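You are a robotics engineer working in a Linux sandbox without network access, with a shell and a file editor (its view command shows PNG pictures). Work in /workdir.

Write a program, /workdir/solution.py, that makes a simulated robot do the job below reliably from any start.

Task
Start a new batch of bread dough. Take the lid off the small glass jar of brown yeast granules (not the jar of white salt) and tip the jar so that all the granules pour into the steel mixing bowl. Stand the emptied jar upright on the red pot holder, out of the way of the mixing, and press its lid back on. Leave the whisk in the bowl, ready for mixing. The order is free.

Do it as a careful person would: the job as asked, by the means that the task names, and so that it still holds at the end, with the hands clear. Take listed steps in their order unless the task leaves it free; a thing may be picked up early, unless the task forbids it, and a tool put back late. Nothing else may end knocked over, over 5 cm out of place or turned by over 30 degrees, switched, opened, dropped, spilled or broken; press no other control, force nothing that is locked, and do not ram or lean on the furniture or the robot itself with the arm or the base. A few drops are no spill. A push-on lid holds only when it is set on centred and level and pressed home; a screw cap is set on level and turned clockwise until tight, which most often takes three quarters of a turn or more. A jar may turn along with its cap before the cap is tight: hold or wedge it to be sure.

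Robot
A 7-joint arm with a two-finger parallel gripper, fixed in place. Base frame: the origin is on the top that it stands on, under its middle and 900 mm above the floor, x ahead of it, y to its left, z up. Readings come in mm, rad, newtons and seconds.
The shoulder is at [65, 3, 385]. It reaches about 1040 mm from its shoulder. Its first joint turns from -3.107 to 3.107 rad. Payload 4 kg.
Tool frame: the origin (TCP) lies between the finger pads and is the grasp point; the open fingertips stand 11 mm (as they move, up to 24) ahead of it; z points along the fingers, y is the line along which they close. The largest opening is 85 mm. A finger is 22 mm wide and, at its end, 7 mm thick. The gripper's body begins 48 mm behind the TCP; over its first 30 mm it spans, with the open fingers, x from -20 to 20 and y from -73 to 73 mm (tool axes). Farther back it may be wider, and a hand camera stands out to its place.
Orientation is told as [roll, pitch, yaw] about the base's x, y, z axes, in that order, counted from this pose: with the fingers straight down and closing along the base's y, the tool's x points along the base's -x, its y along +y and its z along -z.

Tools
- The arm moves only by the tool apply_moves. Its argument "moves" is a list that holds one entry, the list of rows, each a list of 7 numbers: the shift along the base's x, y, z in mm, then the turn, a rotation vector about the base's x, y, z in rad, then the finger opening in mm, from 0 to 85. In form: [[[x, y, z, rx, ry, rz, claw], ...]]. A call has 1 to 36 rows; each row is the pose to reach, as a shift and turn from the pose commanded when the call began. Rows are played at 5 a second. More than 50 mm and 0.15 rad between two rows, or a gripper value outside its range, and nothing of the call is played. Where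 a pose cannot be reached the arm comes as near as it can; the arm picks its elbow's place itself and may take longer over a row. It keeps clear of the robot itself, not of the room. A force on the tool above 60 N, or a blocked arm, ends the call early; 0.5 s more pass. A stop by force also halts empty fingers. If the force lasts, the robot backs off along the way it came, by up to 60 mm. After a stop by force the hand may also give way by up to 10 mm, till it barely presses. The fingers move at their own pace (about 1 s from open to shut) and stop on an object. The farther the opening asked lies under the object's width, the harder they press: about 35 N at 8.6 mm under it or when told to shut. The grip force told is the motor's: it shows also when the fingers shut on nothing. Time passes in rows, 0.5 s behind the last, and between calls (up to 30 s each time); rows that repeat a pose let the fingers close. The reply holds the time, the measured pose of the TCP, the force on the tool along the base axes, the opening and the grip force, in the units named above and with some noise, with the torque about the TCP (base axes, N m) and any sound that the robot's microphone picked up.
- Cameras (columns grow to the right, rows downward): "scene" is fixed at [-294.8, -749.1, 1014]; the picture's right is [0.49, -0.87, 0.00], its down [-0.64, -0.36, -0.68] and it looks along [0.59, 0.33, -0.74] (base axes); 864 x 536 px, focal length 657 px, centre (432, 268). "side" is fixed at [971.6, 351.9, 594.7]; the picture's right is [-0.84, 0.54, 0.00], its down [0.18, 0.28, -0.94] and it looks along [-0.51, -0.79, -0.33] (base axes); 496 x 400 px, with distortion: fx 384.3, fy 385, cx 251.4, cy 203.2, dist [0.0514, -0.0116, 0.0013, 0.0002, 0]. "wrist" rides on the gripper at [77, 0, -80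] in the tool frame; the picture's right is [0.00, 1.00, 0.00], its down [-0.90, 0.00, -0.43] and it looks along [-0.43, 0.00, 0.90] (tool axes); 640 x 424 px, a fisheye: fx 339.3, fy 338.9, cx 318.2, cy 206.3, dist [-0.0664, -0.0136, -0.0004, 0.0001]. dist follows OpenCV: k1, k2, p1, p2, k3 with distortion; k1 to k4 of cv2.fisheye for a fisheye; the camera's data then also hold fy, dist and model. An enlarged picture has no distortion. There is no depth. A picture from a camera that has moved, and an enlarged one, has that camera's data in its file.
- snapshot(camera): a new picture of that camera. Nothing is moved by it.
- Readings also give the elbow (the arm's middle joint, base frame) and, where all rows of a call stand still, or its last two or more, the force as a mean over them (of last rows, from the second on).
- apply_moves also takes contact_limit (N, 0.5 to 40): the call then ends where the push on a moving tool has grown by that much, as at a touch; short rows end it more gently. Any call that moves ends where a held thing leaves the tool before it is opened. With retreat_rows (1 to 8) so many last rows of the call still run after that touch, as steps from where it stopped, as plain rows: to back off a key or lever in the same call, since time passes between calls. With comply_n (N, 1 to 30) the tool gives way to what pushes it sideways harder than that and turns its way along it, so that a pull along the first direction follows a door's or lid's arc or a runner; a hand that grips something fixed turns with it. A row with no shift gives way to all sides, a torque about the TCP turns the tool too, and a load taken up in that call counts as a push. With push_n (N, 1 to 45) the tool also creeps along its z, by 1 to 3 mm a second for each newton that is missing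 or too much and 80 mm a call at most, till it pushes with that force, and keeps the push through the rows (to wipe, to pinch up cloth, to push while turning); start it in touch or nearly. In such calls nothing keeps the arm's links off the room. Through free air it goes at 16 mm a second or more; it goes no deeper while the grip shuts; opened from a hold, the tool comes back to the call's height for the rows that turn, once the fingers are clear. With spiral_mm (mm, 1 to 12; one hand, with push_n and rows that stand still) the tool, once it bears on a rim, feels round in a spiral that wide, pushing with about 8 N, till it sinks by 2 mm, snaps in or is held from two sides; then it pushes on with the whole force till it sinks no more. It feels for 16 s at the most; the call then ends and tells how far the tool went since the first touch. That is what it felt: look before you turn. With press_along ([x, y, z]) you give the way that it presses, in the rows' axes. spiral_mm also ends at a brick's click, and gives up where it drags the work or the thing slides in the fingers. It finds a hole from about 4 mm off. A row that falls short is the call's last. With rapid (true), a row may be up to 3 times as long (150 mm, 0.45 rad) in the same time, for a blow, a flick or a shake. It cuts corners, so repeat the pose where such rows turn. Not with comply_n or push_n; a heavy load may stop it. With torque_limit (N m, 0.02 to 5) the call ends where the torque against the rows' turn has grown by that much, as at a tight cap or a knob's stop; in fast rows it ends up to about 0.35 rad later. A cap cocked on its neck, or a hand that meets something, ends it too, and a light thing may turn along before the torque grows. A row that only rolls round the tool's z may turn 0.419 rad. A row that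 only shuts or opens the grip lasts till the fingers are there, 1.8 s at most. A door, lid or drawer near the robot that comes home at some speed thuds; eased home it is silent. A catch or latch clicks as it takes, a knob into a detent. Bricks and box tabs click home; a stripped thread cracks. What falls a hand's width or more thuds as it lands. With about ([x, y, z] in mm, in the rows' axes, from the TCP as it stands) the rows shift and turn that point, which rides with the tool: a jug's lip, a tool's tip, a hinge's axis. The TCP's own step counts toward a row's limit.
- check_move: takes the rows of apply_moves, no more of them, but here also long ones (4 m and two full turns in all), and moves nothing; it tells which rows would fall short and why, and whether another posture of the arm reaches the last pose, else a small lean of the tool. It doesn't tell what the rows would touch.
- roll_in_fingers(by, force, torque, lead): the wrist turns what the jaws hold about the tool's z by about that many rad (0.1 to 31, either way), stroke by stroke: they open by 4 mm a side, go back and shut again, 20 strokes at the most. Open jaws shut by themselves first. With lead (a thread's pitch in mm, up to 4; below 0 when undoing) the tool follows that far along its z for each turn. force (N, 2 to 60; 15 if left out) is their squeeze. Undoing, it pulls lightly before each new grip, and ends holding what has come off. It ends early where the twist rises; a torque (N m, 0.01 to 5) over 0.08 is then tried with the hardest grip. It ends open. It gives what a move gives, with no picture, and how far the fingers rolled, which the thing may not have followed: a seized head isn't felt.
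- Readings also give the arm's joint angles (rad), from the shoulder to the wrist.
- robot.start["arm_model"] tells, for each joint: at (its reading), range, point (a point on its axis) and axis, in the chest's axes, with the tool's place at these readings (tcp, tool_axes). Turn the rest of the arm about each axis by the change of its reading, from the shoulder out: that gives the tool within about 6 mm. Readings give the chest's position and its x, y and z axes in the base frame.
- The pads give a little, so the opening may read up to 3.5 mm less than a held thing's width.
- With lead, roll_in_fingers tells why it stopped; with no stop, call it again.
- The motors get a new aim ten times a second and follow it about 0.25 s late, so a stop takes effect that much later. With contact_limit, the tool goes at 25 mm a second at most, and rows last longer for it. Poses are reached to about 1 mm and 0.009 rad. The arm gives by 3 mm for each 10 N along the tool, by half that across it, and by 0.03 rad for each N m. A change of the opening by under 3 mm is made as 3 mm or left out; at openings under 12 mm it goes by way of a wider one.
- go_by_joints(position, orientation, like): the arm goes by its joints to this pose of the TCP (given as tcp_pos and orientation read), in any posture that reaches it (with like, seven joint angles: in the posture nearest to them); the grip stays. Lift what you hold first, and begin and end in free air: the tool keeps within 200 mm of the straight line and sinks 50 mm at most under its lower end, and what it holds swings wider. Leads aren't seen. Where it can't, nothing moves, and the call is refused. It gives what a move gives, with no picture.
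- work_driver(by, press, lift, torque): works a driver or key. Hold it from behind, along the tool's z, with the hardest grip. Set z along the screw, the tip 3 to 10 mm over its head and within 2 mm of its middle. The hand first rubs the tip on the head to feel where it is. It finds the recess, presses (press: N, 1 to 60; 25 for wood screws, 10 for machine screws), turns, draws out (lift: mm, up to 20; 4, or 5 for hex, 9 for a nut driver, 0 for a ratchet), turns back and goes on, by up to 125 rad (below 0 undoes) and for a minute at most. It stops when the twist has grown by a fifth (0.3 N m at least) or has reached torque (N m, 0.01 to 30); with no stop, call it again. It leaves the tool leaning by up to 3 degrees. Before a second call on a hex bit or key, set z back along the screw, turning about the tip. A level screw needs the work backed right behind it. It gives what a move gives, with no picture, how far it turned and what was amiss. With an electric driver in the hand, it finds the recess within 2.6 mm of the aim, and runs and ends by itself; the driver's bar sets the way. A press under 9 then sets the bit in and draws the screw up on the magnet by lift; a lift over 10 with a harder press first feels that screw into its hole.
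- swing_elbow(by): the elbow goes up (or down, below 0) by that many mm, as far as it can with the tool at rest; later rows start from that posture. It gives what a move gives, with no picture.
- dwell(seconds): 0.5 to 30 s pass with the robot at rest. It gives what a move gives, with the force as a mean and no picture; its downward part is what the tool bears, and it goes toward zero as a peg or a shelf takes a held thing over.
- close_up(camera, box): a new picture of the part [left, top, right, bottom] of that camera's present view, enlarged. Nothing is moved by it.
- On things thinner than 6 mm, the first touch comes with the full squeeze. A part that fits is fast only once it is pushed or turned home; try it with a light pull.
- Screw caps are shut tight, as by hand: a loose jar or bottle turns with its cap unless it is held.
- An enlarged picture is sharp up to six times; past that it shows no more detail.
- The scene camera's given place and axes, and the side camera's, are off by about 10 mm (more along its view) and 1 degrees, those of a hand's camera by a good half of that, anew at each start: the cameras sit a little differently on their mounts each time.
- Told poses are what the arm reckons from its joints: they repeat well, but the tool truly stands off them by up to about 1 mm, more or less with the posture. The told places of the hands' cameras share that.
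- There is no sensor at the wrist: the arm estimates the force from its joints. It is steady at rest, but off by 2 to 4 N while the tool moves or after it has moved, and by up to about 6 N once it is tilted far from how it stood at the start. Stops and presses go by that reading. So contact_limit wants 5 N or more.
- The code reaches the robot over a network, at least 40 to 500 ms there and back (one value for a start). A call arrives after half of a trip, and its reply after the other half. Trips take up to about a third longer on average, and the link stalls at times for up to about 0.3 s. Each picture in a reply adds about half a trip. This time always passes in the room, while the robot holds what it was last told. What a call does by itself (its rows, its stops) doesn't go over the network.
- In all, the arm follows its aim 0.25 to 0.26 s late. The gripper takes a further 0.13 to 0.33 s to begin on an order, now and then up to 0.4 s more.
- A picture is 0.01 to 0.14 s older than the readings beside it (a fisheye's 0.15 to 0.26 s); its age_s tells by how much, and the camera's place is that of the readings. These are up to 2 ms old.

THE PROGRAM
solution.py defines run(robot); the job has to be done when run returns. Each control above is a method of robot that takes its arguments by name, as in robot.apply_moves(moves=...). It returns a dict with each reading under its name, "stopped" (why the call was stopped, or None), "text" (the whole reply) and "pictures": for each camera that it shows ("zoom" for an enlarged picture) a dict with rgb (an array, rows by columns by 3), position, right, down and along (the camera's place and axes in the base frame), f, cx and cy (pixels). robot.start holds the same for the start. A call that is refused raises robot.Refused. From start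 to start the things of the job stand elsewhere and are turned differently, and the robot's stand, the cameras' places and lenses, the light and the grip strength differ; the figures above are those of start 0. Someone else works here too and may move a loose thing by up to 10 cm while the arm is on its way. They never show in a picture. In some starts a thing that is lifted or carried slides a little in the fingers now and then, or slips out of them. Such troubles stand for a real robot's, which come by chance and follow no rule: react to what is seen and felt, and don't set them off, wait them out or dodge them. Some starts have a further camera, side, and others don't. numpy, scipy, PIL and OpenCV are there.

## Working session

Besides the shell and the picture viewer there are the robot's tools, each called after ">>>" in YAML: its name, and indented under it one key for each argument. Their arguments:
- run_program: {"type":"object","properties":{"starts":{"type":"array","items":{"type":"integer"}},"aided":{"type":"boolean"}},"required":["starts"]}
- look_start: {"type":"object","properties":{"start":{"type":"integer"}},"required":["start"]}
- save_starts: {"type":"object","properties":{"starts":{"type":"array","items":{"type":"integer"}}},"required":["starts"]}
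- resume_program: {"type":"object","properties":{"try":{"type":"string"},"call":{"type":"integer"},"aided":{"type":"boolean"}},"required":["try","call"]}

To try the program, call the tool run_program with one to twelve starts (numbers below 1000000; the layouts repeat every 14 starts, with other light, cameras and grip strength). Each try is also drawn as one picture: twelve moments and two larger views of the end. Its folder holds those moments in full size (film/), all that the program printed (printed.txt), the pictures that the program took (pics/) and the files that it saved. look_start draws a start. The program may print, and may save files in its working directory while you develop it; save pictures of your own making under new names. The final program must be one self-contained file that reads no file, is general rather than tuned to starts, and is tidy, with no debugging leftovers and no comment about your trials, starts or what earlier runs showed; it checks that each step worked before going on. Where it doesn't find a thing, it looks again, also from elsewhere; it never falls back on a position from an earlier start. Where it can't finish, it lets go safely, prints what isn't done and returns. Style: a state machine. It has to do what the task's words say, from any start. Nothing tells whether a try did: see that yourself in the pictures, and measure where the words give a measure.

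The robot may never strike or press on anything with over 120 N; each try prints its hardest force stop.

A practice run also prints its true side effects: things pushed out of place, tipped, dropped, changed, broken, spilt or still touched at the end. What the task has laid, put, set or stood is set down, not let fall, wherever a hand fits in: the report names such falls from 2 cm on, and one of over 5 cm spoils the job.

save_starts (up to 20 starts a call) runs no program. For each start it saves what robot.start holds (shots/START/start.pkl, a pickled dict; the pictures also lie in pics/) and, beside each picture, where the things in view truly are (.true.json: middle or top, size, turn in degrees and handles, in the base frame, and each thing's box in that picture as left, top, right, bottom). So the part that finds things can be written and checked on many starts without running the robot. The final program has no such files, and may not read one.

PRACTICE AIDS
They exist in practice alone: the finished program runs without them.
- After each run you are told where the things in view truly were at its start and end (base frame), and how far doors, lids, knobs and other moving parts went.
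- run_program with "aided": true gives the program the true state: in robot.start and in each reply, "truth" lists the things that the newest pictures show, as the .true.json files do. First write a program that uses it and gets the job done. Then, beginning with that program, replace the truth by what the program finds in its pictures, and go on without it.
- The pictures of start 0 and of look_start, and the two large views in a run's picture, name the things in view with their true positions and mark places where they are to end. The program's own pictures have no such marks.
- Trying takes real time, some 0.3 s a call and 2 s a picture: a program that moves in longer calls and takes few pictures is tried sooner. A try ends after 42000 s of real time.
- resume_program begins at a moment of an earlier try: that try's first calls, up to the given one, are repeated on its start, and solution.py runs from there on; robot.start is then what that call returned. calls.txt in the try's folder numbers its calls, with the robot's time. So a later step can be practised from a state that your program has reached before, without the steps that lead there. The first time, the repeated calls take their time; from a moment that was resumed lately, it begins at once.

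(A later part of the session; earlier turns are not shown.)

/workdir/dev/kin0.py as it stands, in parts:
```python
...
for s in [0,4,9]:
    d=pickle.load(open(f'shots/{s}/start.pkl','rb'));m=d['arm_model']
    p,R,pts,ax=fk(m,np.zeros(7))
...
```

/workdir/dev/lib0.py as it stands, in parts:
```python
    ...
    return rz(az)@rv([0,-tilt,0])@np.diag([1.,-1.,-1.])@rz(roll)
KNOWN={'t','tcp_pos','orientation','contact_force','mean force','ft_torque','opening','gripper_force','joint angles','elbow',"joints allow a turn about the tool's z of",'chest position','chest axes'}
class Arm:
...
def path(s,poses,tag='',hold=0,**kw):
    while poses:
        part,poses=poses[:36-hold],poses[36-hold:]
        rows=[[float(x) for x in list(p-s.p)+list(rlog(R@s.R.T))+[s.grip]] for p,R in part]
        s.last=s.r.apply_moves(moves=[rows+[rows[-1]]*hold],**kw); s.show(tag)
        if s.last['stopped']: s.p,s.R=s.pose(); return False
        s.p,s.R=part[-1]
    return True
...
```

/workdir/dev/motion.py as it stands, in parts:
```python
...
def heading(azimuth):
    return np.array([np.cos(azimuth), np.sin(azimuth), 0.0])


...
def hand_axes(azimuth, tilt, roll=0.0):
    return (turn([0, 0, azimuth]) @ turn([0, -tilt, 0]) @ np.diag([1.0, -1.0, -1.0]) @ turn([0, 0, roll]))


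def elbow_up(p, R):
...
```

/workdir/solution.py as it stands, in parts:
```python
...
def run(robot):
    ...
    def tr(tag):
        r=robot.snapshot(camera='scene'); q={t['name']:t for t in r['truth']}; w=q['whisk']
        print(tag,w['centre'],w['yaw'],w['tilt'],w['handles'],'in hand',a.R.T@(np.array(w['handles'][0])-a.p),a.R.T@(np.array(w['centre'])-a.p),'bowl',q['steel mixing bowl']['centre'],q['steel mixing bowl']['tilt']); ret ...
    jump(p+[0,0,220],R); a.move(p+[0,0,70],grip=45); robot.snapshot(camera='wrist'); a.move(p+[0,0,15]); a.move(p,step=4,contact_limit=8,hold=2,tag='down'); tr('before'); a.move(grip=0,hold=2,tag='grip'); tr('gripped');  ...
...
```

View /tmp/v/a.png

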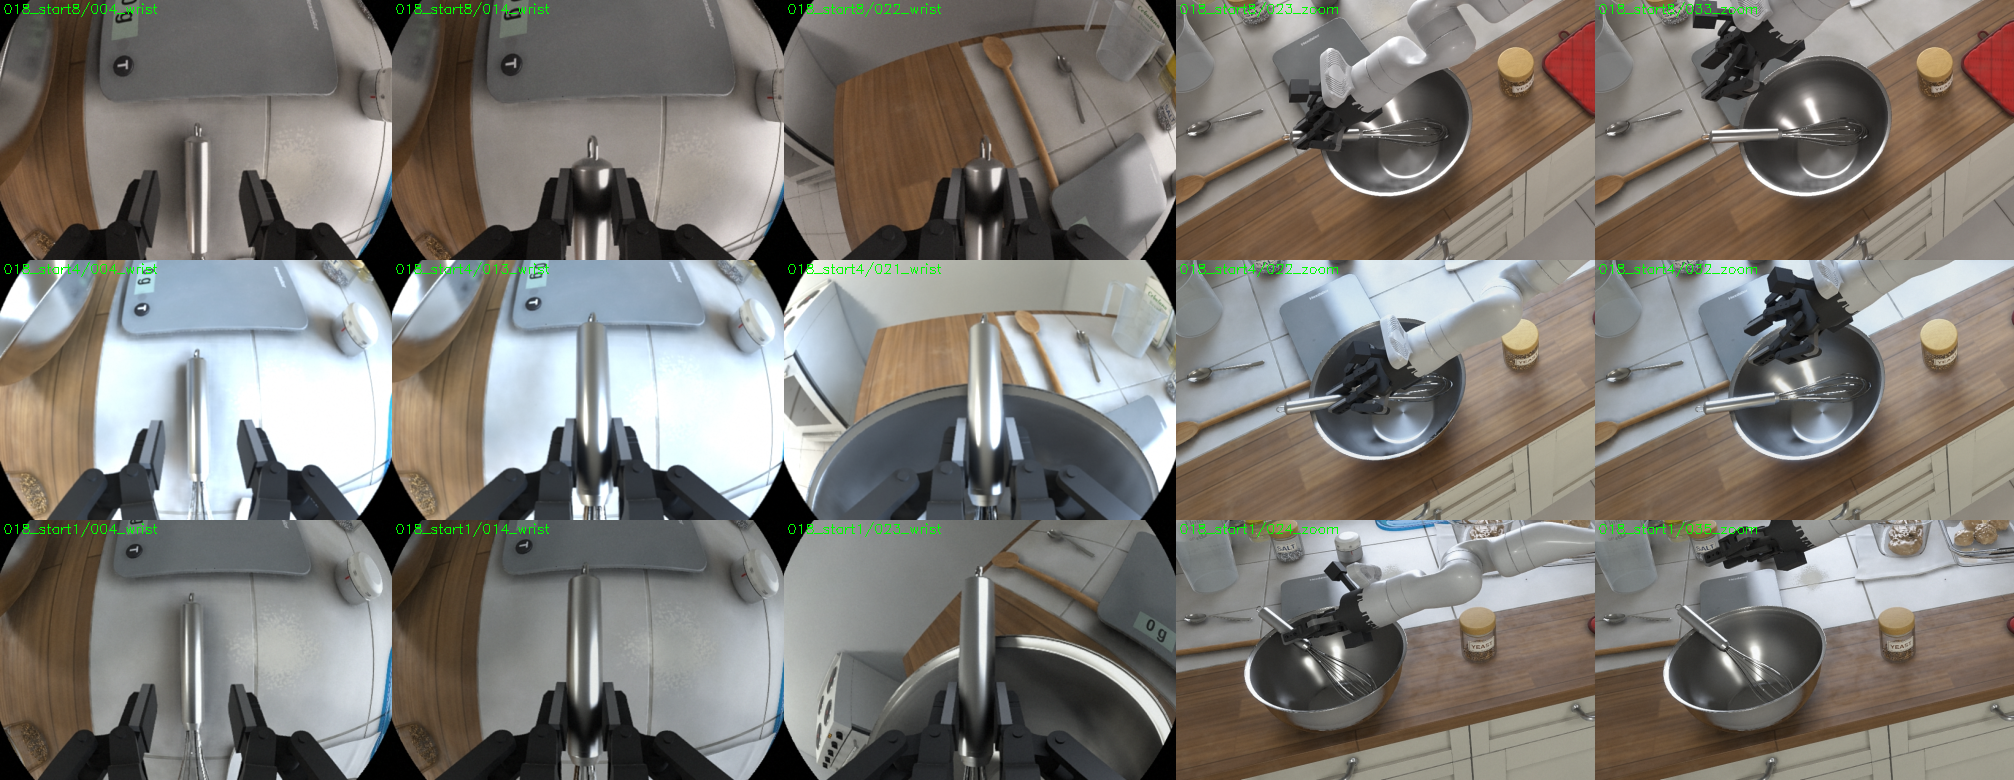

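```bash
cd /workdir; cat > /tmp/c.py <<'E'
import pickle,numpy as np,cv2,json
ims=[]
for s in range(14):
    S=pickle.load(open(f'shots/{s}/start.pkl','rb'))
    print(s,[(k,p['rgb'].shape[:2],round(p['f']),p.get('model'),p.get('dist') is not None) for k,p in S['pictures'].items()],S['tcp_pos'],S['orientation'])
    if s in (0,2,3,4,8,9,13,1):
        p=S['pictures']['scene']; g=np.arange(-300,400,1.5); X,Y=np.meshgrid(g,-np.arange(-350,350,1.5))
        d=np.stack([X,Y,0*X+120],-1)-p['position']; z=d@p['along']
        im=cv2.remap(p['rgb'][...,::-1],(p['cx']+p['f']*(d@p['right'])/z).astype('f4'),(p['cy']+p['f']*(d@p['down'])/z).astype('f4'),1)
        im=cv2.convertScaleAbs(im,alpha=1.5)
        for r in (100,200): cv2.circle(im,(200,233),int(r/1.5),(0,255,0),1)
        cv2.drawMarker(im,(200,233),(0,255,255)); cv2.putText(im,str(s),(5,20),0,.7,(0,255,0),2); ims.append(im)
cv2.imwrite('/tmp/v/a.png',np.vstack([np.hstack(ims[:4]),np.hstack(ims[4:])]))
print(open('runs/016_start2/pics/071_zoom.json').read()); print(open('runs/016_start2/pics/070_wrist.json').read())
E
python3 /tmp/c.py
```

```text
0 [('scene', (536, 864), 657, None, False), ('wrist', (424, 640), 339, 'fisheye', True), ('side', (400, 496), 384, 'radial', True)] [457.3, -47.9, 408.6] [0.0, 0.0, 0.0]
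1 [('scene', (536, 864), 699, None, False), ('wrist', (424, 640), 339, 'fisheye', True), ('side', (400, 496), 371, 'radial', True)] [353.8, 293.9, 503.0] [0.002, 0.0, 0.002]
2 [('scene', (536, 864), 596, None, False), ('wrist', (424, 640), 339, 'fisheye', True), ('side', (400, 496), 449, 'radial', True)] [403.7, -132.3, 426.7] [-0.004, 0.002, 0.0]
3 [('scene', (536, 864), 682, None, False), ('wrist', (424, 640), 339, 'fisheye', True), ('side', (400, 496), 532, 'radial', True)] [361.9, 100.6, 474.7] [-0.002, 0.001, 0.004]
4 [('scene', (536, 864), 546, None, False), ('wrist', (424, 640), 339, 'fisheye', True), ('side', (400, 496), 366, 'radial', True)] [434.9, -149.4, 497.7] [0.0, 0.0, 0.0]
5 [('scene', (536, 864), 656, None, False), ('wrist', (424, 640), 339, 'fisheye', True), ('side', (400, 496), 355, 'radial', True)] [457.2, -45.7, 429.3] [0.0, 0.0, 0.0]
6 [('scene', (536, 864), 692, None, False), ('wrist', (424, 640), 339, 'fisheye', True), ('side', (400, 496), 378, 'radial', True)] [398.6, -348.2, 422.1] [-0.002, -0.002, -0.002]
7 [('scene', (536, 864), 638, None, False), ('wrist', (424, 640), 339, 'fisheye', True), ('side', (400, 496), 394, 'radial', True)] [460.1, 4.5, 420.8] [0.0, -0.002, 0.0]
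8 [('scene', (536, 864), 505, None, False), ('wrist', (424, 640), 339, 'fisheye', True), ('side', (400, 496), 404, 'radial', True)] [381.8, -221.6, 471.0] [0.002, 0.001, -0.002]
9 [('scene', (536, 864), 653, None, False), ('wrist', (424, 640), 339, 'fisheye', True), ('side', (400, 496), 359, 'radial', True)] [66.0, 370.9, 459.6] [0.0, 0.0, 0.0]
10 [('scene', (536, 864), 719, None, False), ('wrist', (424, 640), 339, 'fisheye', True), ('side', (400, 496), 370, 'radial', True)] [363.7, -95.5, 505.2] [0.0, 0.0, -0.002]
11 [('scene', (536, 864), 580, None, False), ('wrist', (424, 640), 339, 'fisheye', True), ('side', (400, 496), 416, 'radial', True)] [451.9, 228.9, 473.0] [0.0, 0.001, 0.0]
12 [('scene', (536, 864), 736, None, False), ('wrist', (424, 640), 339, 'fisheye', True), ('side', (400, 496), 324, 'radial', True)] [452.7, -85.3, 429.1] [0.0, -0.002, -0.002]
13 [('scene', (536, 864), 634, None, False), ('wrist', (424, 640), 339, 'fisheye', True), ('side', (400, 496), 396, 'radial', True)] [455.2, 64.9, 459.6] [-0.002, -0.002, 0.0]
{"position": [321.5, -5.0, 310.2], "right": [0.9998, -0.0208, 0.0006], "down": [-0.0191, -0.9028, 0.4297], "along": [-0.0083, -0.4296, -0.903], "f": 1178.1, "cx": 312.0, "cy": 874.0, "age_s": 0.199}
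{"position": [321.4, -5.0, 310.2], "right": [0.9998, -0.0207, 0.0007], "down": [-0.0191, -0.9028, 0.4297], "along": [-0.0082, -0.4296, -0.903], "f": 339.3, "cx": 318.2, "cy": 206.3, "fy": 338.9, "dist": [-0.0664, -0.0136, -0.0004, 0.0001], "model": "fisheye", "age_s": 0.183}
```

View /tmp/v/a.png

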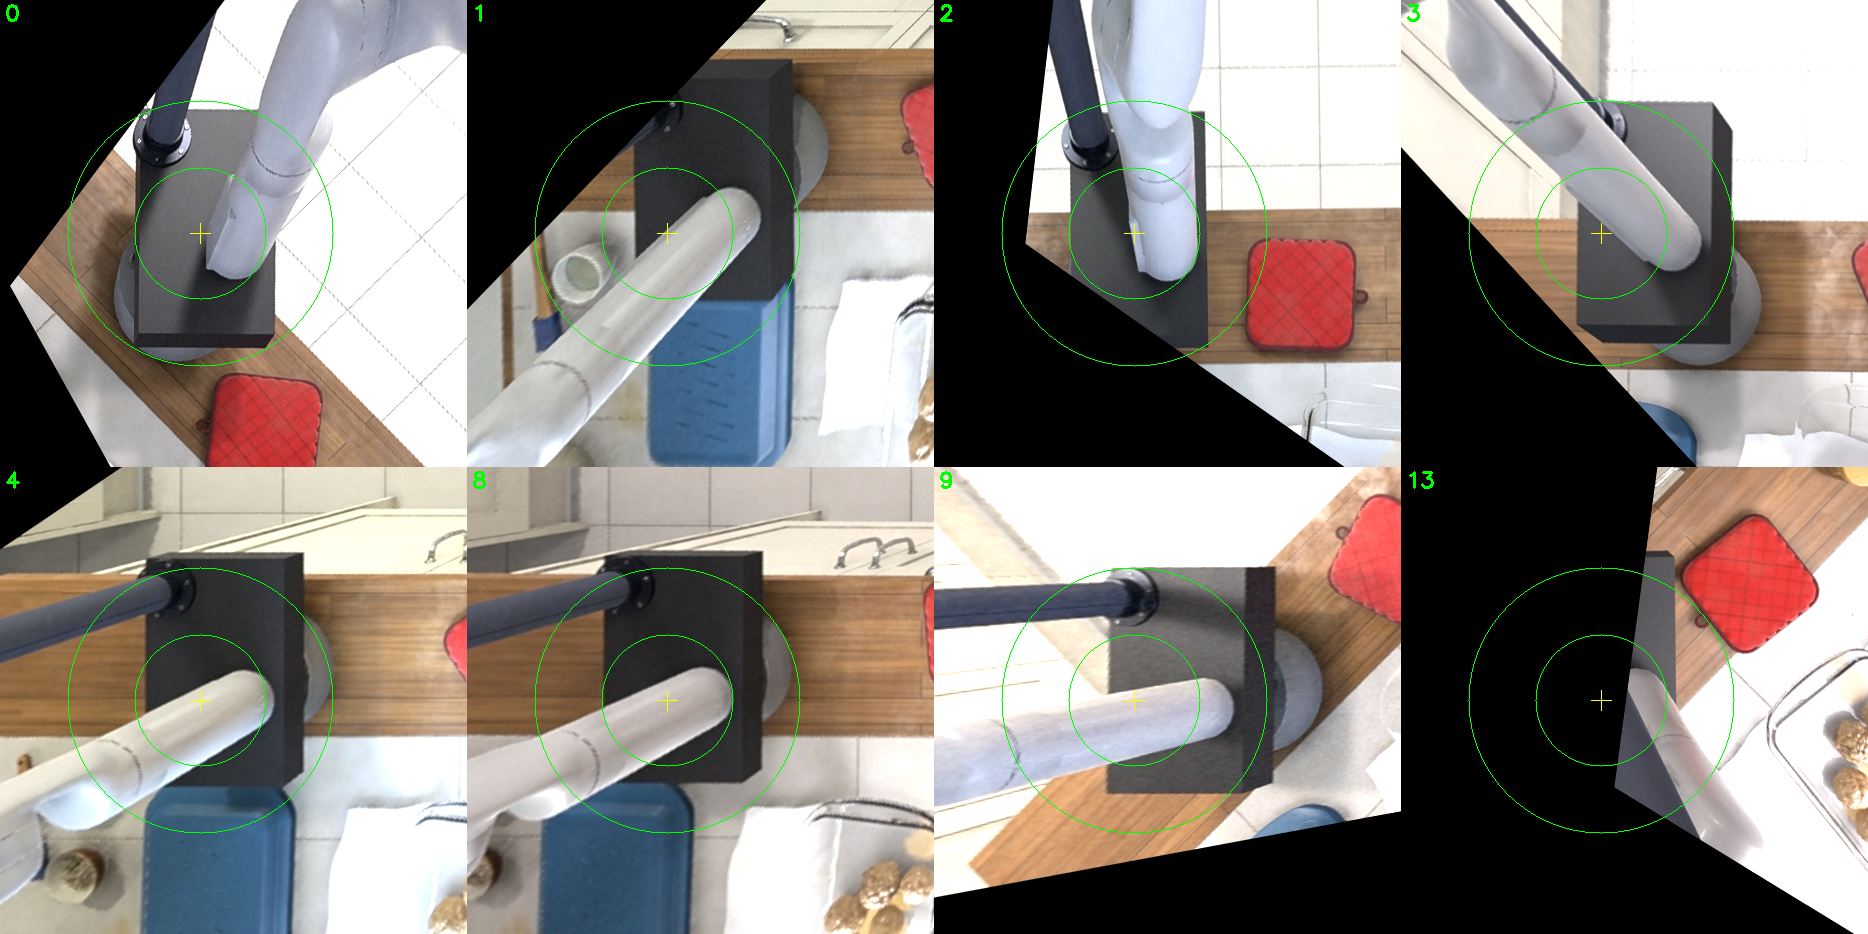

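```bash
cd /workdir; python3 - <<'E'
import sys; sys.path.insert(0,'dev')
from motion import *
def moment(p,R,m):
    q1,q2,q4,_=elbow_up(p,R); return (2.19+.421*m)*np.sin(q2)+(1.01+.314*m)*np.sin(q2+q4)+(.36+.31*m)*(R[:,2]@heading(q1))
for tilt in (60,70,80,90,100):
  print(tilt,[ (z,round(moment(np.array([60+950.,0,z]),hand_axes(0,np.radians(tilt)),.3),3)) for z in (180,210,240,270,320)])
E
grep -h "heard\|stopped" runs/007_start*/printed.txt | head -20; grep -rh "slip\|leaves\|left the" runs/*/printed.txt | head
```

```text
60 [(180, np.float64(3.6)), (210, np.float64(3.589)), (240, np.float64(3.578)), (270, np.float64(3.566)), (320, np.float64(3.546))]
70 [(180, np.float64(3.559)), (210, np.float64(3.547)), (240, np.float64(3.534)), (270, np.float64(3.52)), (320, np.float64(3.496))]
80 [(180, np.float64(3.541)), (210, np.float64(3.532)), (240, np.float64(3.52)), (270, np.float64(3.507)), (320, np.float64(3.482))]
90 [(180, np.float64(3.54)), (210, np.float64(3.536)), (240, np.float64(3.528)), (270, np.float64(3.518)), (320, np.float64(3.497))]
100 [(180, np.float64(3.547)), (210, np.float64(3.551)), (240, np.float64(3.55)), (270, np.float64(3.545)), (320, np.float64(3.531))]
RESULT 90 28.1 [424.1, -494.6, 185.2] [0.0, 0.004, 2.202] F [-0.3, -0.1, -0.1] T [0.07, -0.1, 0.0] g 69.2 34.1  heard: pop
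RESULT 90 35.1 [700.2, -0.1, 184.7] [-0.002, -0.002, -3.14] F [-0.7, 3.0, 0.1] T [-0.33, -0.02, 0.01] g 70.0 25.8  heard: pop
RESULT 90 28.6 [699.6, -50.4, 184.0] [0.002, -0.002, 3.059] F [-1.5, -0.1, -1.2] T [0.03, -0.25, 0.09] g 69.7 40.6  heard: pop
RESULT 90 27.2 [699.9, 0.4, 184.8] [0.0, 0.0, -3.14] F [0.7, -0.5, -0.3] T [0.03, 0.17, 0.18] g 69.9 41.9  heard: pop
RESULT 90 29.6 [700.0, -0.0, 184.4] [0.001, 0.002, -3.138] F [1.6, 1.0, 1.1] T [-0.19, 0.17, 0.03] g 69.9 36.2  heard: pop
RESULT 90 30.7 [600.4, -0.1, 185.6] [0.0, 0.0, -3.142] F [-0.8, 0.9, -1.3] T [0.17, -0.32, -0.14] g 70.0 22.2  heard: pop
RESULT 90 29.4 [424.1, 424.2, 185.2] [0.002, 0.002, -2.283] F [3.3, -0.7, -2.4] T [0.14, 0.28, -0.07] g 69.7 20.7  heard: pop
```

```bash
mkdir -p /workdir/dev/parts; cd /workdir/dev/parts; cat > 1_model.py <<'E'
"""Start a batch of bread dough: yeast into the bowl, jar closed on the pot holder, whisk in the bowl.

The program is a state machine (class Job). Each state looks for its thing just before it handles it,
and checks its result before it names the next state. Lengths are in mm, angles in rad, all in the
base frame unless a comment says otherwise.
"""
from collections import Counter
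from dataclasses import dataclass

import cv2
import numpy as np
from scipy.optimize import least_squares
from scipy.spatial.transform import Rotation

# The things of the job
JAR_RADIUS, JAR_HEIGHT = 34.3, 74.0
LID_RADIUS, LID_HEIGHT, LID_FLANGE = 35.0, 26.0, 16.0
CLOSED_HEIGHT = JAR_HEIGHT + LID_FLANGE
PAD_HEIGHT, PAD_SIDE = 12.0, 182.0
BOWL_RADIUS, BOWL_HEIGHT = 125.0, 125.0
BOWL_SPHERE_RADIUS, BOWL_SPHERE_HEIGHT = 121.0, 110.0
HANDLE_RADIUS, HANDLE_HALF, HANDLE_HEIGHT = 10.5, 60.0, 14.0
HEAD_AT, HEAD_RADIUS, WHISK_RISE = 195.0, 28.0, 0.065

# The robot
SHOULDER = np.array([60.0, 0.0, 385.0])
UPPER_ARM, FOREARM, HAND = 420.8, 314.3, 309.5
WRIST_NEAR, WRIST_FAR, WRIST_BEND = 250.0, 733.0, 2.04
SHOULDER_MOMENT = 3.55  # kg m that the shoulder carries without sagging
STAND = np.array([[-100.0, -155.0, 0.0], [118.0, 200.0, 110.0]])
CAMERA = np.array([77.0, 0.0, -80.0])  # tool frame
OPEN, SHUT, WHISK_OPENING = 85.0, 0.0, 38.0
LOOK_DOWN = 0.445  # the hand's tilt at which its camera looks straight down
SIDE_GRIP = np.radians(60)
TRAVEL_HEIGHT = 235.0

UP = np.array([0.0, 0.0, 1.0])
ZERO_POSE = np.diag([-1.0, 1.0, -1.0])


class Trouble(Exception):
    """A step did not work. The message says what was seen or felt."""


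# ---------------------------------------------------------------- geometry

def turn(vector):
    return Rotation.from_rotvec(vector).as_matrix()


def turn_between(R_from, R_to):
    return Rotation.from_matrix(R_to @ R_from.T).as_rotvec()


def wrap(angle):
    return (angle + np.pi) % (2 * np.pi) - np.pi


def heading(azimuth):
    return np.stack([np.cos(azimuth), np.sin(azimuth), np.zeros_like(azimuth, float)], -1)


def at(point, z):
    return np.array([point[0], point[1], z], float)


def apart(a, b):
    """Horizontal distance."""
    return np.hypot(a[..., 0] - b[..., 0], a[..., 1] - b[..., 1])


def polar(point):
    """Distance and azimuth from the arm's first axis."""
    return apart(point, SHOULDER), np.arctan2(point[..., 1] - SHOULDER[1], point[..., 0] - SHOULDER[0])


def hand_axes(azimuth, tilt, roll=0.0):
    """Tool axes with the fingers tilted from straight down toward an azimuth and the camera on top."""
    return turn([0, 0, azimuth]) @ turn([0, -tilt, 0]) @ np.diag([1.0, -1.0, -1.0]) @ turn([0, 0, roll])


def tip_drop(R, opening):
    """How far the lowest corner of the fingertips lies under the TCP."""
    ahead = np.interp(opening, [0, 40, 70, 85], [24, 23.5, 19, 11])
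    return -ahead * R[2, 2] + 11 * abs(R[2, 0]) + (opening / 2 + 7) * abs(R[2, 1])


def line(p0, R0, p1, R1, step, angle):
    spin = turn_between(R0, R1)
    n = max(1, int(np.ceil(max(np.linalg.norm(p1 - p0) / step, np.linalg.norm(spin) / angle))))
    return [(p0 + (p1 - p0) * i / n, turn(spin * i / n) @ R0) for i in range(1, n + 1)]


def arc(p0, R0, p1, R1, step, angle):
    """A path on which the wrist goes round the first axis, so that it stays within reach."""
    (r0, a0), (r1, a1) = polar(p0 - HAND * R0[:, 2]), polar(p1 - HAND * R1[:, 2])
    start = turn(-a0 * UP) @ R0
    spin = turn_between(start, turn(-a1 * UP) @ R1)

    def pose(t):
        azimuth = a0 + t * wrap(a1 - a0)
        R = turn(azimuth * UP) @ turn(t * spin) @ start
        return at(SHOULDER + (r0 + t * (r1 - r0)) * heading(azimuth) + HAND * R[:, 2], p0[2] + t * (p1[2] - p0[2])), R

    samples = [pose(t) for t in np.linspace(0, 1, 21)]
    pace = max(max(np.linalg.norm(q - p) / step, np.linalg.norm(turn_between(R, S)) / angle)
               for (p, R), (q, S) in zip(samples, samples[1:]))
    return [pose(t) for t in np.linspace(0, 1, int(20 * pace) + 2)[1:]]


# ---------------------------------------------------------------- what the arm can do

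def elbow_up(p, R):
    """First, second and fourth joint with the elbow on top, and the span from shoulder to wrist."""
    wrist = p - HAND * R[..., 2] - SHOULDER
    radius = np.hypot(wrist[..., 0], wrist[..., 1])
    span = np.hypot(radius, wrist[..., 2])
    d = np.clip(span, 120.0, UPPER_ARM + FOREARM - 0.1)
    q1 = np.arctan2(wrist[..., 1], wrist[..., 0])
    q2 = np.arctan2(radius, wrist[..., 2]) - np.arccos((UPPER_ARM**2 + d * d - FOREARM**2) / (2 * UPPER_ARM * d))
    q4 = np.pi - np.arccos((UPPER_ARM**2 + FOREARM**2 - d * d) / (2 * UPPER_ARM * FOREARM))
    return q1, q2, q4, span


def posture(p, R):
    """Seven joint angles for a pose, with the elbow on top and the wrist least twisted."""
    q1, q2, q4, _ = elbow_up(p, R)
    rest = (turn([0, 0, q1]) @ turn([0, q2 + q4, 0])).T @ R @ np.diag([-1.0, -1.0, 1.0])
    a, b, c = np.arctan2(rest[1, 2], rest[0, 2]), np.arccos(np.clip(rest[2, 2], -1, 1)), np.arctan2(rest[2, 1], -rest[2, 0])
    both = [np.array([q1, q2, 0, q4, -a, b, -c]), np.array([q1, q2, 0, q4, wrap(np.pi - a), -b, wrap(np.pi - c)])]
    return min(both, key=lambda q: abs(q[4]) + 0.6 * abs(q[6]))


def reach_margin(p, R, load=0.1):
    """About how many mm a pose lies within the arm's reach, the wrist's range and the shoulder's strength."""
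    q1, q2, q4, span = elbow_up(p, R)
    fingers, outward = R[..., 2], heading(q1)
    forearm = np.sin(q2 + q4)[..., None] * outward + np.cos(q2 + q4)[..., None] * UP
    bend = np.arccos(np.clip((forearm * fingers).sum(-1), -1, 1))
    moment = ((2.19 + 0.42 * load) * np.sin(q2) + (1.01 + 0.31 * load) * np.sin(q2 + q4)
              + (0.36 + 0.31 * load) * (fingers * outward).sum(-1))
    off_axis = polar(p - HAND * fingers)[0] - 230
    return np.min([WRIST_FAR - span, span - WRIST_NEAR, off_axis, 200 * (WRIST_BEND - bend),
                   240 * (SHOULDER_MOMENT - moment)], 0)


def lifted(p, R, z):
    """A position raised to at least z and drawn in as far as the arm's reach needs."""
    p = at(p, max(p[2], z))
    wrist = p - HAND * R[:, 2] - SHOULDER
    radius, allowed = np.hypot(*wrist[:2]), np.sqrt(max((WRIST_FAR - 15) ** 2 - wrist[2] ** 2, 0.0))
    return p - at(wrist, 0) * max(0.0, 1 - allowed / radius)


def hand_spheres(opening):
    """Spheres (x, y, z, radius in the tool frame) that cover the fingers, the hand, its cameras and the wrist."""
    h = opening / 2
    fingers = [(h + 4, 10, 12), (h + 7, -12, 14), (0.55 * h + 29, -42, 20), (0.3 * h + 35, -66, 21)]
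    spheres = [(0, side * y, z, r) for y, z, r in fingers for side in (1, -1)]
    spheres += [(0, 0, -85, 42), (0, 0, -120, 42)] + [(0, 0, -z, 48) for z in (160, 200, 240, 280, 310)]
    spheres += [(82, 0, -90, 24), (55, 0, -110, 15), (58, 25, -167, 28), (58, -25, -167, 28),
                (-45, 0, -98, 22), (-45, 0, -125, 22)]
    return np.array(spheres, float)


@dataclass
class Obstacles:
    """The bowl and upright cylinders (place, radius, height). The robot's stand always counts."""
    bowl: np.ndarray
    posts: tuple = ()

    def gap(self, p, R, spheres):
        """The least gap between the spheres of a hand at one or many poses and the obstacles."""
        centres = p[..., None, :] + np.einsum("...ij,kj->...ki", R, spheres[:, :3])
        rho, z = apart(centres, self.bowl), centres[..., 2]
        gaps = [np.hypot(rho - BOWL_RADIUS, z - (BOWL_HEIGHT - 4)) - 5,
                np.where(z < BOWL_HEIGHT, np.abs(np.hypot(rho, z - BOWL_SPHERE_HEIGHT) - BOWL_SPHERE_RADIUS), np.inf),
                np.linalg.norm(centres - np.clip(centres, *STAND), axis=-1),
                np.where(spheres[:, 2] < -50, z, np.inf)]
        gaps += [np.hypot(np.maximum(apart(centres, place) - radius, 0), np.maximum(z - height, 0))
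                 for place, radius, height in self.posts]
        return (np.min(gaps, 0) - spheres[:, 3]).min(-1)
E
cat > 3_planning.py <<'E'
# ---------------------------------------------------------------- planning

def viewpoint(target, height, tilt, azimuth=None, swing=0.0):
    """A reachable pose from which the wrist camera, so far above the target, looks at it."""
    radial = polar(target)[1]
    azimuths = [] if azimuth is None else [azimuth + swing]
    azimuths += [radial + swing + side * offset for offset in np.arange(0, 2.4, 0.3) for side in (1, -1)]
    for extra in np.arange(0, 0.8, 0.1):
        for a in azimuths:
            R = hand_axes(a, tilt + extra)
            p = target + height * (UP - np.tan(tilt + extra - LOOK_DOWN) * heading(a)) - R @ CAMERA
            if reach_margin(p, R, 0.3) > 20 and abs(wrap(a - radial)) < 2.4 and (extra > 0.5 or a == azimuths[0] or polar(target)[0] < 600):
                return p, R
    raise Trouble("no viewpoint is within reach")


def plan_upright(point, tilt, obstacles, near=None):
    """The best azimuth for taking or leaving a round thing with the TCP at a point, and its merit."""
    radial = polar(point)[1]
    azimuths = radial + np.radians(np.arange(-130, 131, 10))
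    R = np.array([hand_axes(a, tilt) for a in azimuths])
    p = np.tile(point, (len(R), 1))
    reach = np.minimum(reach_margin(p, R, 0.3), reach_margin(p + 110 * UP, R, 0.3))
    gap = np.min([obstacles.gap(p + rise * UP, R, hand_spheres(OPEN)) for rise in (0, 35, 70)], 0)
    merit = np.minimum(reach, 80) / 4 + np.minimum(gap, 30) - 8 * np.abs(azimuths - radial)
    if near is not None:
        merit -= 3 * np.abs(wrap(near - radial) - (azimuths - radial))
    merit[(reach < 5) | (gap < 4)] = -np.inf
    best = merit.argmax()
    return azimuths[best], merit[best]


def plan_parking(free, jar, tilt, obstacles, near):
    """A free spot for the lid, and the hand's azimuth there."""
    spots = free.spots(LID_RADIUS + 8)
    spots = spots[(apart(spots, jar) > 100) & (polar(spots)[0] > 300) & (polar(spots)[0] < 760)]
    liking = np.minimum(free.room(spots), 65) + np.minimum(apart(spots, jar), 140) / 2 - apart(spots, jar) / 8
    plans = []
    for i in np.argsort(-liking)[:120:3]:
        azimuth, merit = plan_upright(at(spots[i], 33), tilt, obstacles, near)
        plans.append((merit + liking[i], spots[i], azimuth))
    if not plans or not np.isfinite(max(plan[0] for plan in plans)):
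        raise Trouble("there is no free spot for the lid")
    return max(plans, key=lambda plan: plan[0])[1:]


def plan_pour(bowl, foot, axes):
    """Poses that roll the jar (its foot and axes given in the tool frame) mouth down over the bowl."""
    azimuth = polar(bowl)[1]
    across = -np.cross(UP, heading(azimuth))
    ring = LID_RADIUS * heading(np.linspace(0, 2 * np.pi, 24, endpoint=False))
    mouth = foot + (ring + JAR_HEIGHT * UP) @ axes.T
    jar = np.vstack([mouth, foot + ring @ axes.T])
    spheres = np.vstack([hand_spheres(70), np.c_[jar, np.zeros(len(jar))]])
    heights = np.arange(330.0, 60.0, -2.0)
    for short in range(0, 90, 4):
        poses = []
        for roll in np.radians(np.arange(0, 166, 3)):
            R = hand_axes(azimuth, np.interp(roll, [0, 1.2], [SIDE_GRIP, np.radians(80)]), roll)
            rim = mouth @ R.T
            weights = np.exp((rim @ across) / 40 - (rim[:, 2] - rim[:, 2].min()) / 4)
            lip = weights @ rim / weights.sum()
            p = at(bowl + (15 - short) * heading(azimuth) - 20 * across - lip, 0)
            blocked = Obstacles(bowl).gap(p + heights[:, None] * UP, R, spheres) < 18
            lowest = heights[blocked.argmax() - 1] if blocked.any() else heights[-1]
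            poses.append((at(p, max(lowest, 110 - lip[2])), R))
        if min(reach_margin(p, R, 0.3) for p, R in poses) > 0:
            return poses
    raise Trouble("the bowl is out of reach")


@dataclass
class Whisk:
    """A whisk that lies on the counter: the middle of its handle and the azimuth of its head."""
    handle: np.ndarray
    azimuth: float

    @property
    def axes(self):
        return turn(self.azimuth * UP) @ turn([0, -WHISK_RISE, 0])

    def point(self, along):
        return at(self.handle, HANDLE_HEIGHT) + along * self.axes[:, 0]

    def posts(self):
        return [(self.point(s), 14 if s < 110 else 30, 28 if s < 110 else 56) for s in range(-60, 220, 30)]


@dataclass
class WhiskGrip:
    """A pose that takes the whisk, and where the whisk (handle, axes) then is in the tool frame."""
    p: np.ndarray
    R: np.ndarray
    handle: np.ndarray
    axes: np.ndarray
    merit: float

    def pose_for(self, handle, axes):
        R = axes @ self.axes.T
        return handle - R @ self.handle, R


def whisk_grips(whisk, obstacles):
    """The grips on the handle that the arm can reach, the best first."""
    grips = []
    for along in (-35, -5, 28):
        for tilt in np.radians(np.arange(-45, 46, 9)):
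            leaned = []
            for lean in np.radians([0, 8, -8, 14, -14, 20, -20]):
                both = [turn(lean * heading(whisk.azimuth)) @ hand_axes(whisk.azimuth, tilt, roll) for roll in (0, np.pi)]
                R = min(both, key=lambda S: abs(posture(whisk.point(along), S)[6]))
                depth = (tip_drop(R, WHISK_OPENING - 4) + 2 - whisk.point(along)[2]) / -R[2, 2]
                p = whisk.point(along) - max(depth, 8) * R[:, 2]
                reach = min(reach_margin(p, R), reach_margin(p + 70 * UP, R))
                gap = min(obstacles.gap(p + rise * UP, R, hand_spheres(WHISK_OPENING)) for rise in (0, 35, 70))
                if depth < 20 and reach > 6 and gap > 8:
                    merit = min(reach, 25) / 2 + min(gap, 20) / 2 - 8 * abs(tilt) - 30 * abs(lean) - max(depth - 16, 0)
                    leaned.append(WhiskGrip(p, R, R.T @ (whisk.point(0) - p), R.T @ whisk.axes, merit))
            grips += sorted(leaned, key=lambda grip: -grip.merit)[:1]
    return sorted(grips, key=lambda grip: -grip.merit)


def plan_whisk_in_bowl(grip, obstacles):
    """The best way to lay the held whisk head down in the bowl, its handle on the rim.

    Returns (merit, TCP, tool axes, handle, whisk axes), or None if the hand does not fit or reach.
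    """
    climb, azimuth, roll = (np.radians(a).ravel() for a in np.meshgrid([28, 40, 52], range(0, 360, 10), range(-80, 81, 10)))
    out, height = 84 * np.sin(climb), BOWL_SPHERE_HEIGHT - 84 * np.cos(climb)
    slope = np.arctan2(BOWL_HEIGHT + 15 - height, BOWL_RADIUS - 1 + out)
    axes = Rotation.from_euler("ZYX", np.c_[azimuth, slope, roll]).as_matrix()
    handle = at(obstacles.bowl, 0) + out[:, None] * heading(azimuth) + height[:, None] * UP - HEAD_AT * axes[:, :, 0]
    p, R = grip.pose_for(handle, axes)
    reach = np.minimum(reach_margin(p, R), reach_margin(p + 110 * UP, R))
    keep = np.flatnonzero((reach > 8) & (R[:, 2, 0] > -0.35))
    if len(keep) == 0:
        return None
    gap = np.min([obstacles.gap(p[keep] + rise * UP - back * R[keep, :, 2], R[keep], hand_spheres(WHISK_OPENING))
                  for rise, back in ((0, 0), (30, 0), (60, 0), (10, 40))], 0)
    merit = np.minimum(reach[keep], 30) / 2 + np.minimum(gap, 20) - 5 * np.abs(roll[keep]) - 16 * climb[keep]
    for i in np.argsort(-merit):
        k = keep[i]
        if gap[i] > 10 and np.abs(posture(p[k], R[k])[[4, 6]]).max() < 2.3:
            return merit[i], p[k], R[k], handle[k], axes[k]
    return None


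def plan_whisk_nearer(grip, whisk, free, obstacles):
    """A free place, near enough for an upright grip, on which the held whisk can be laid: (whisk, TCP, axes)."""
    spots = free.spots(20)
    spots = spots[(polar(spots)[0] > 380) & (polar(spots)[0] < 720)]
    best = (-np.inf,)
    for spin in np.radians(np.arange(-130, 131, 10)):
        azimuths = polar(spots)[1] + whisk.azimuth - polar(whisk.handle)[1] + spin
        room = np.min([free.room(spots + along * heading(azimuths)) - width
                       for along, width in ((-60, 12), (0, 12), (60, 12), (130, 22), (HEAD_AT, HEAD_RADIUS))], 0)
        R = Rotation.from_rotvec((azimuths - whisk.azimuth)[:, None] * UP).as_matrix()
        p, R = spots + np.einsum("nij,j->ni", R, grip.p - at(whisk.handle, 0)), R @ grip.R
        reach = np.minimum(reach_margin(p, R), reach_margin(p + 110 * UP, R))
        reach = np.minimum(reach, 700 - polar(spots - 35 * heading(azimuths))[0])
        gap = np.minimum(obstacles.gap(p, R, hand_spheres(WHISK_OPENING)), apart(spots, obstacles.bowl) - 205)
        merit = np.minimum(room, 25) + np.minimum(reach, 40) / 4 + np.minimum(gap, 30) / 2 - 4 * abs(spin)
        merit[(room < 4) | (reach < 8) | (gap < 10)] = -np.inf
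        if len(merit) and merit.max() > best[0]:
            i = merit.argmax()
            best = merit[i], Whisk(spots[i], azimuths[i]), p[i], R[i]
    return best[1:] or None
E
```

```text
(no output)
```

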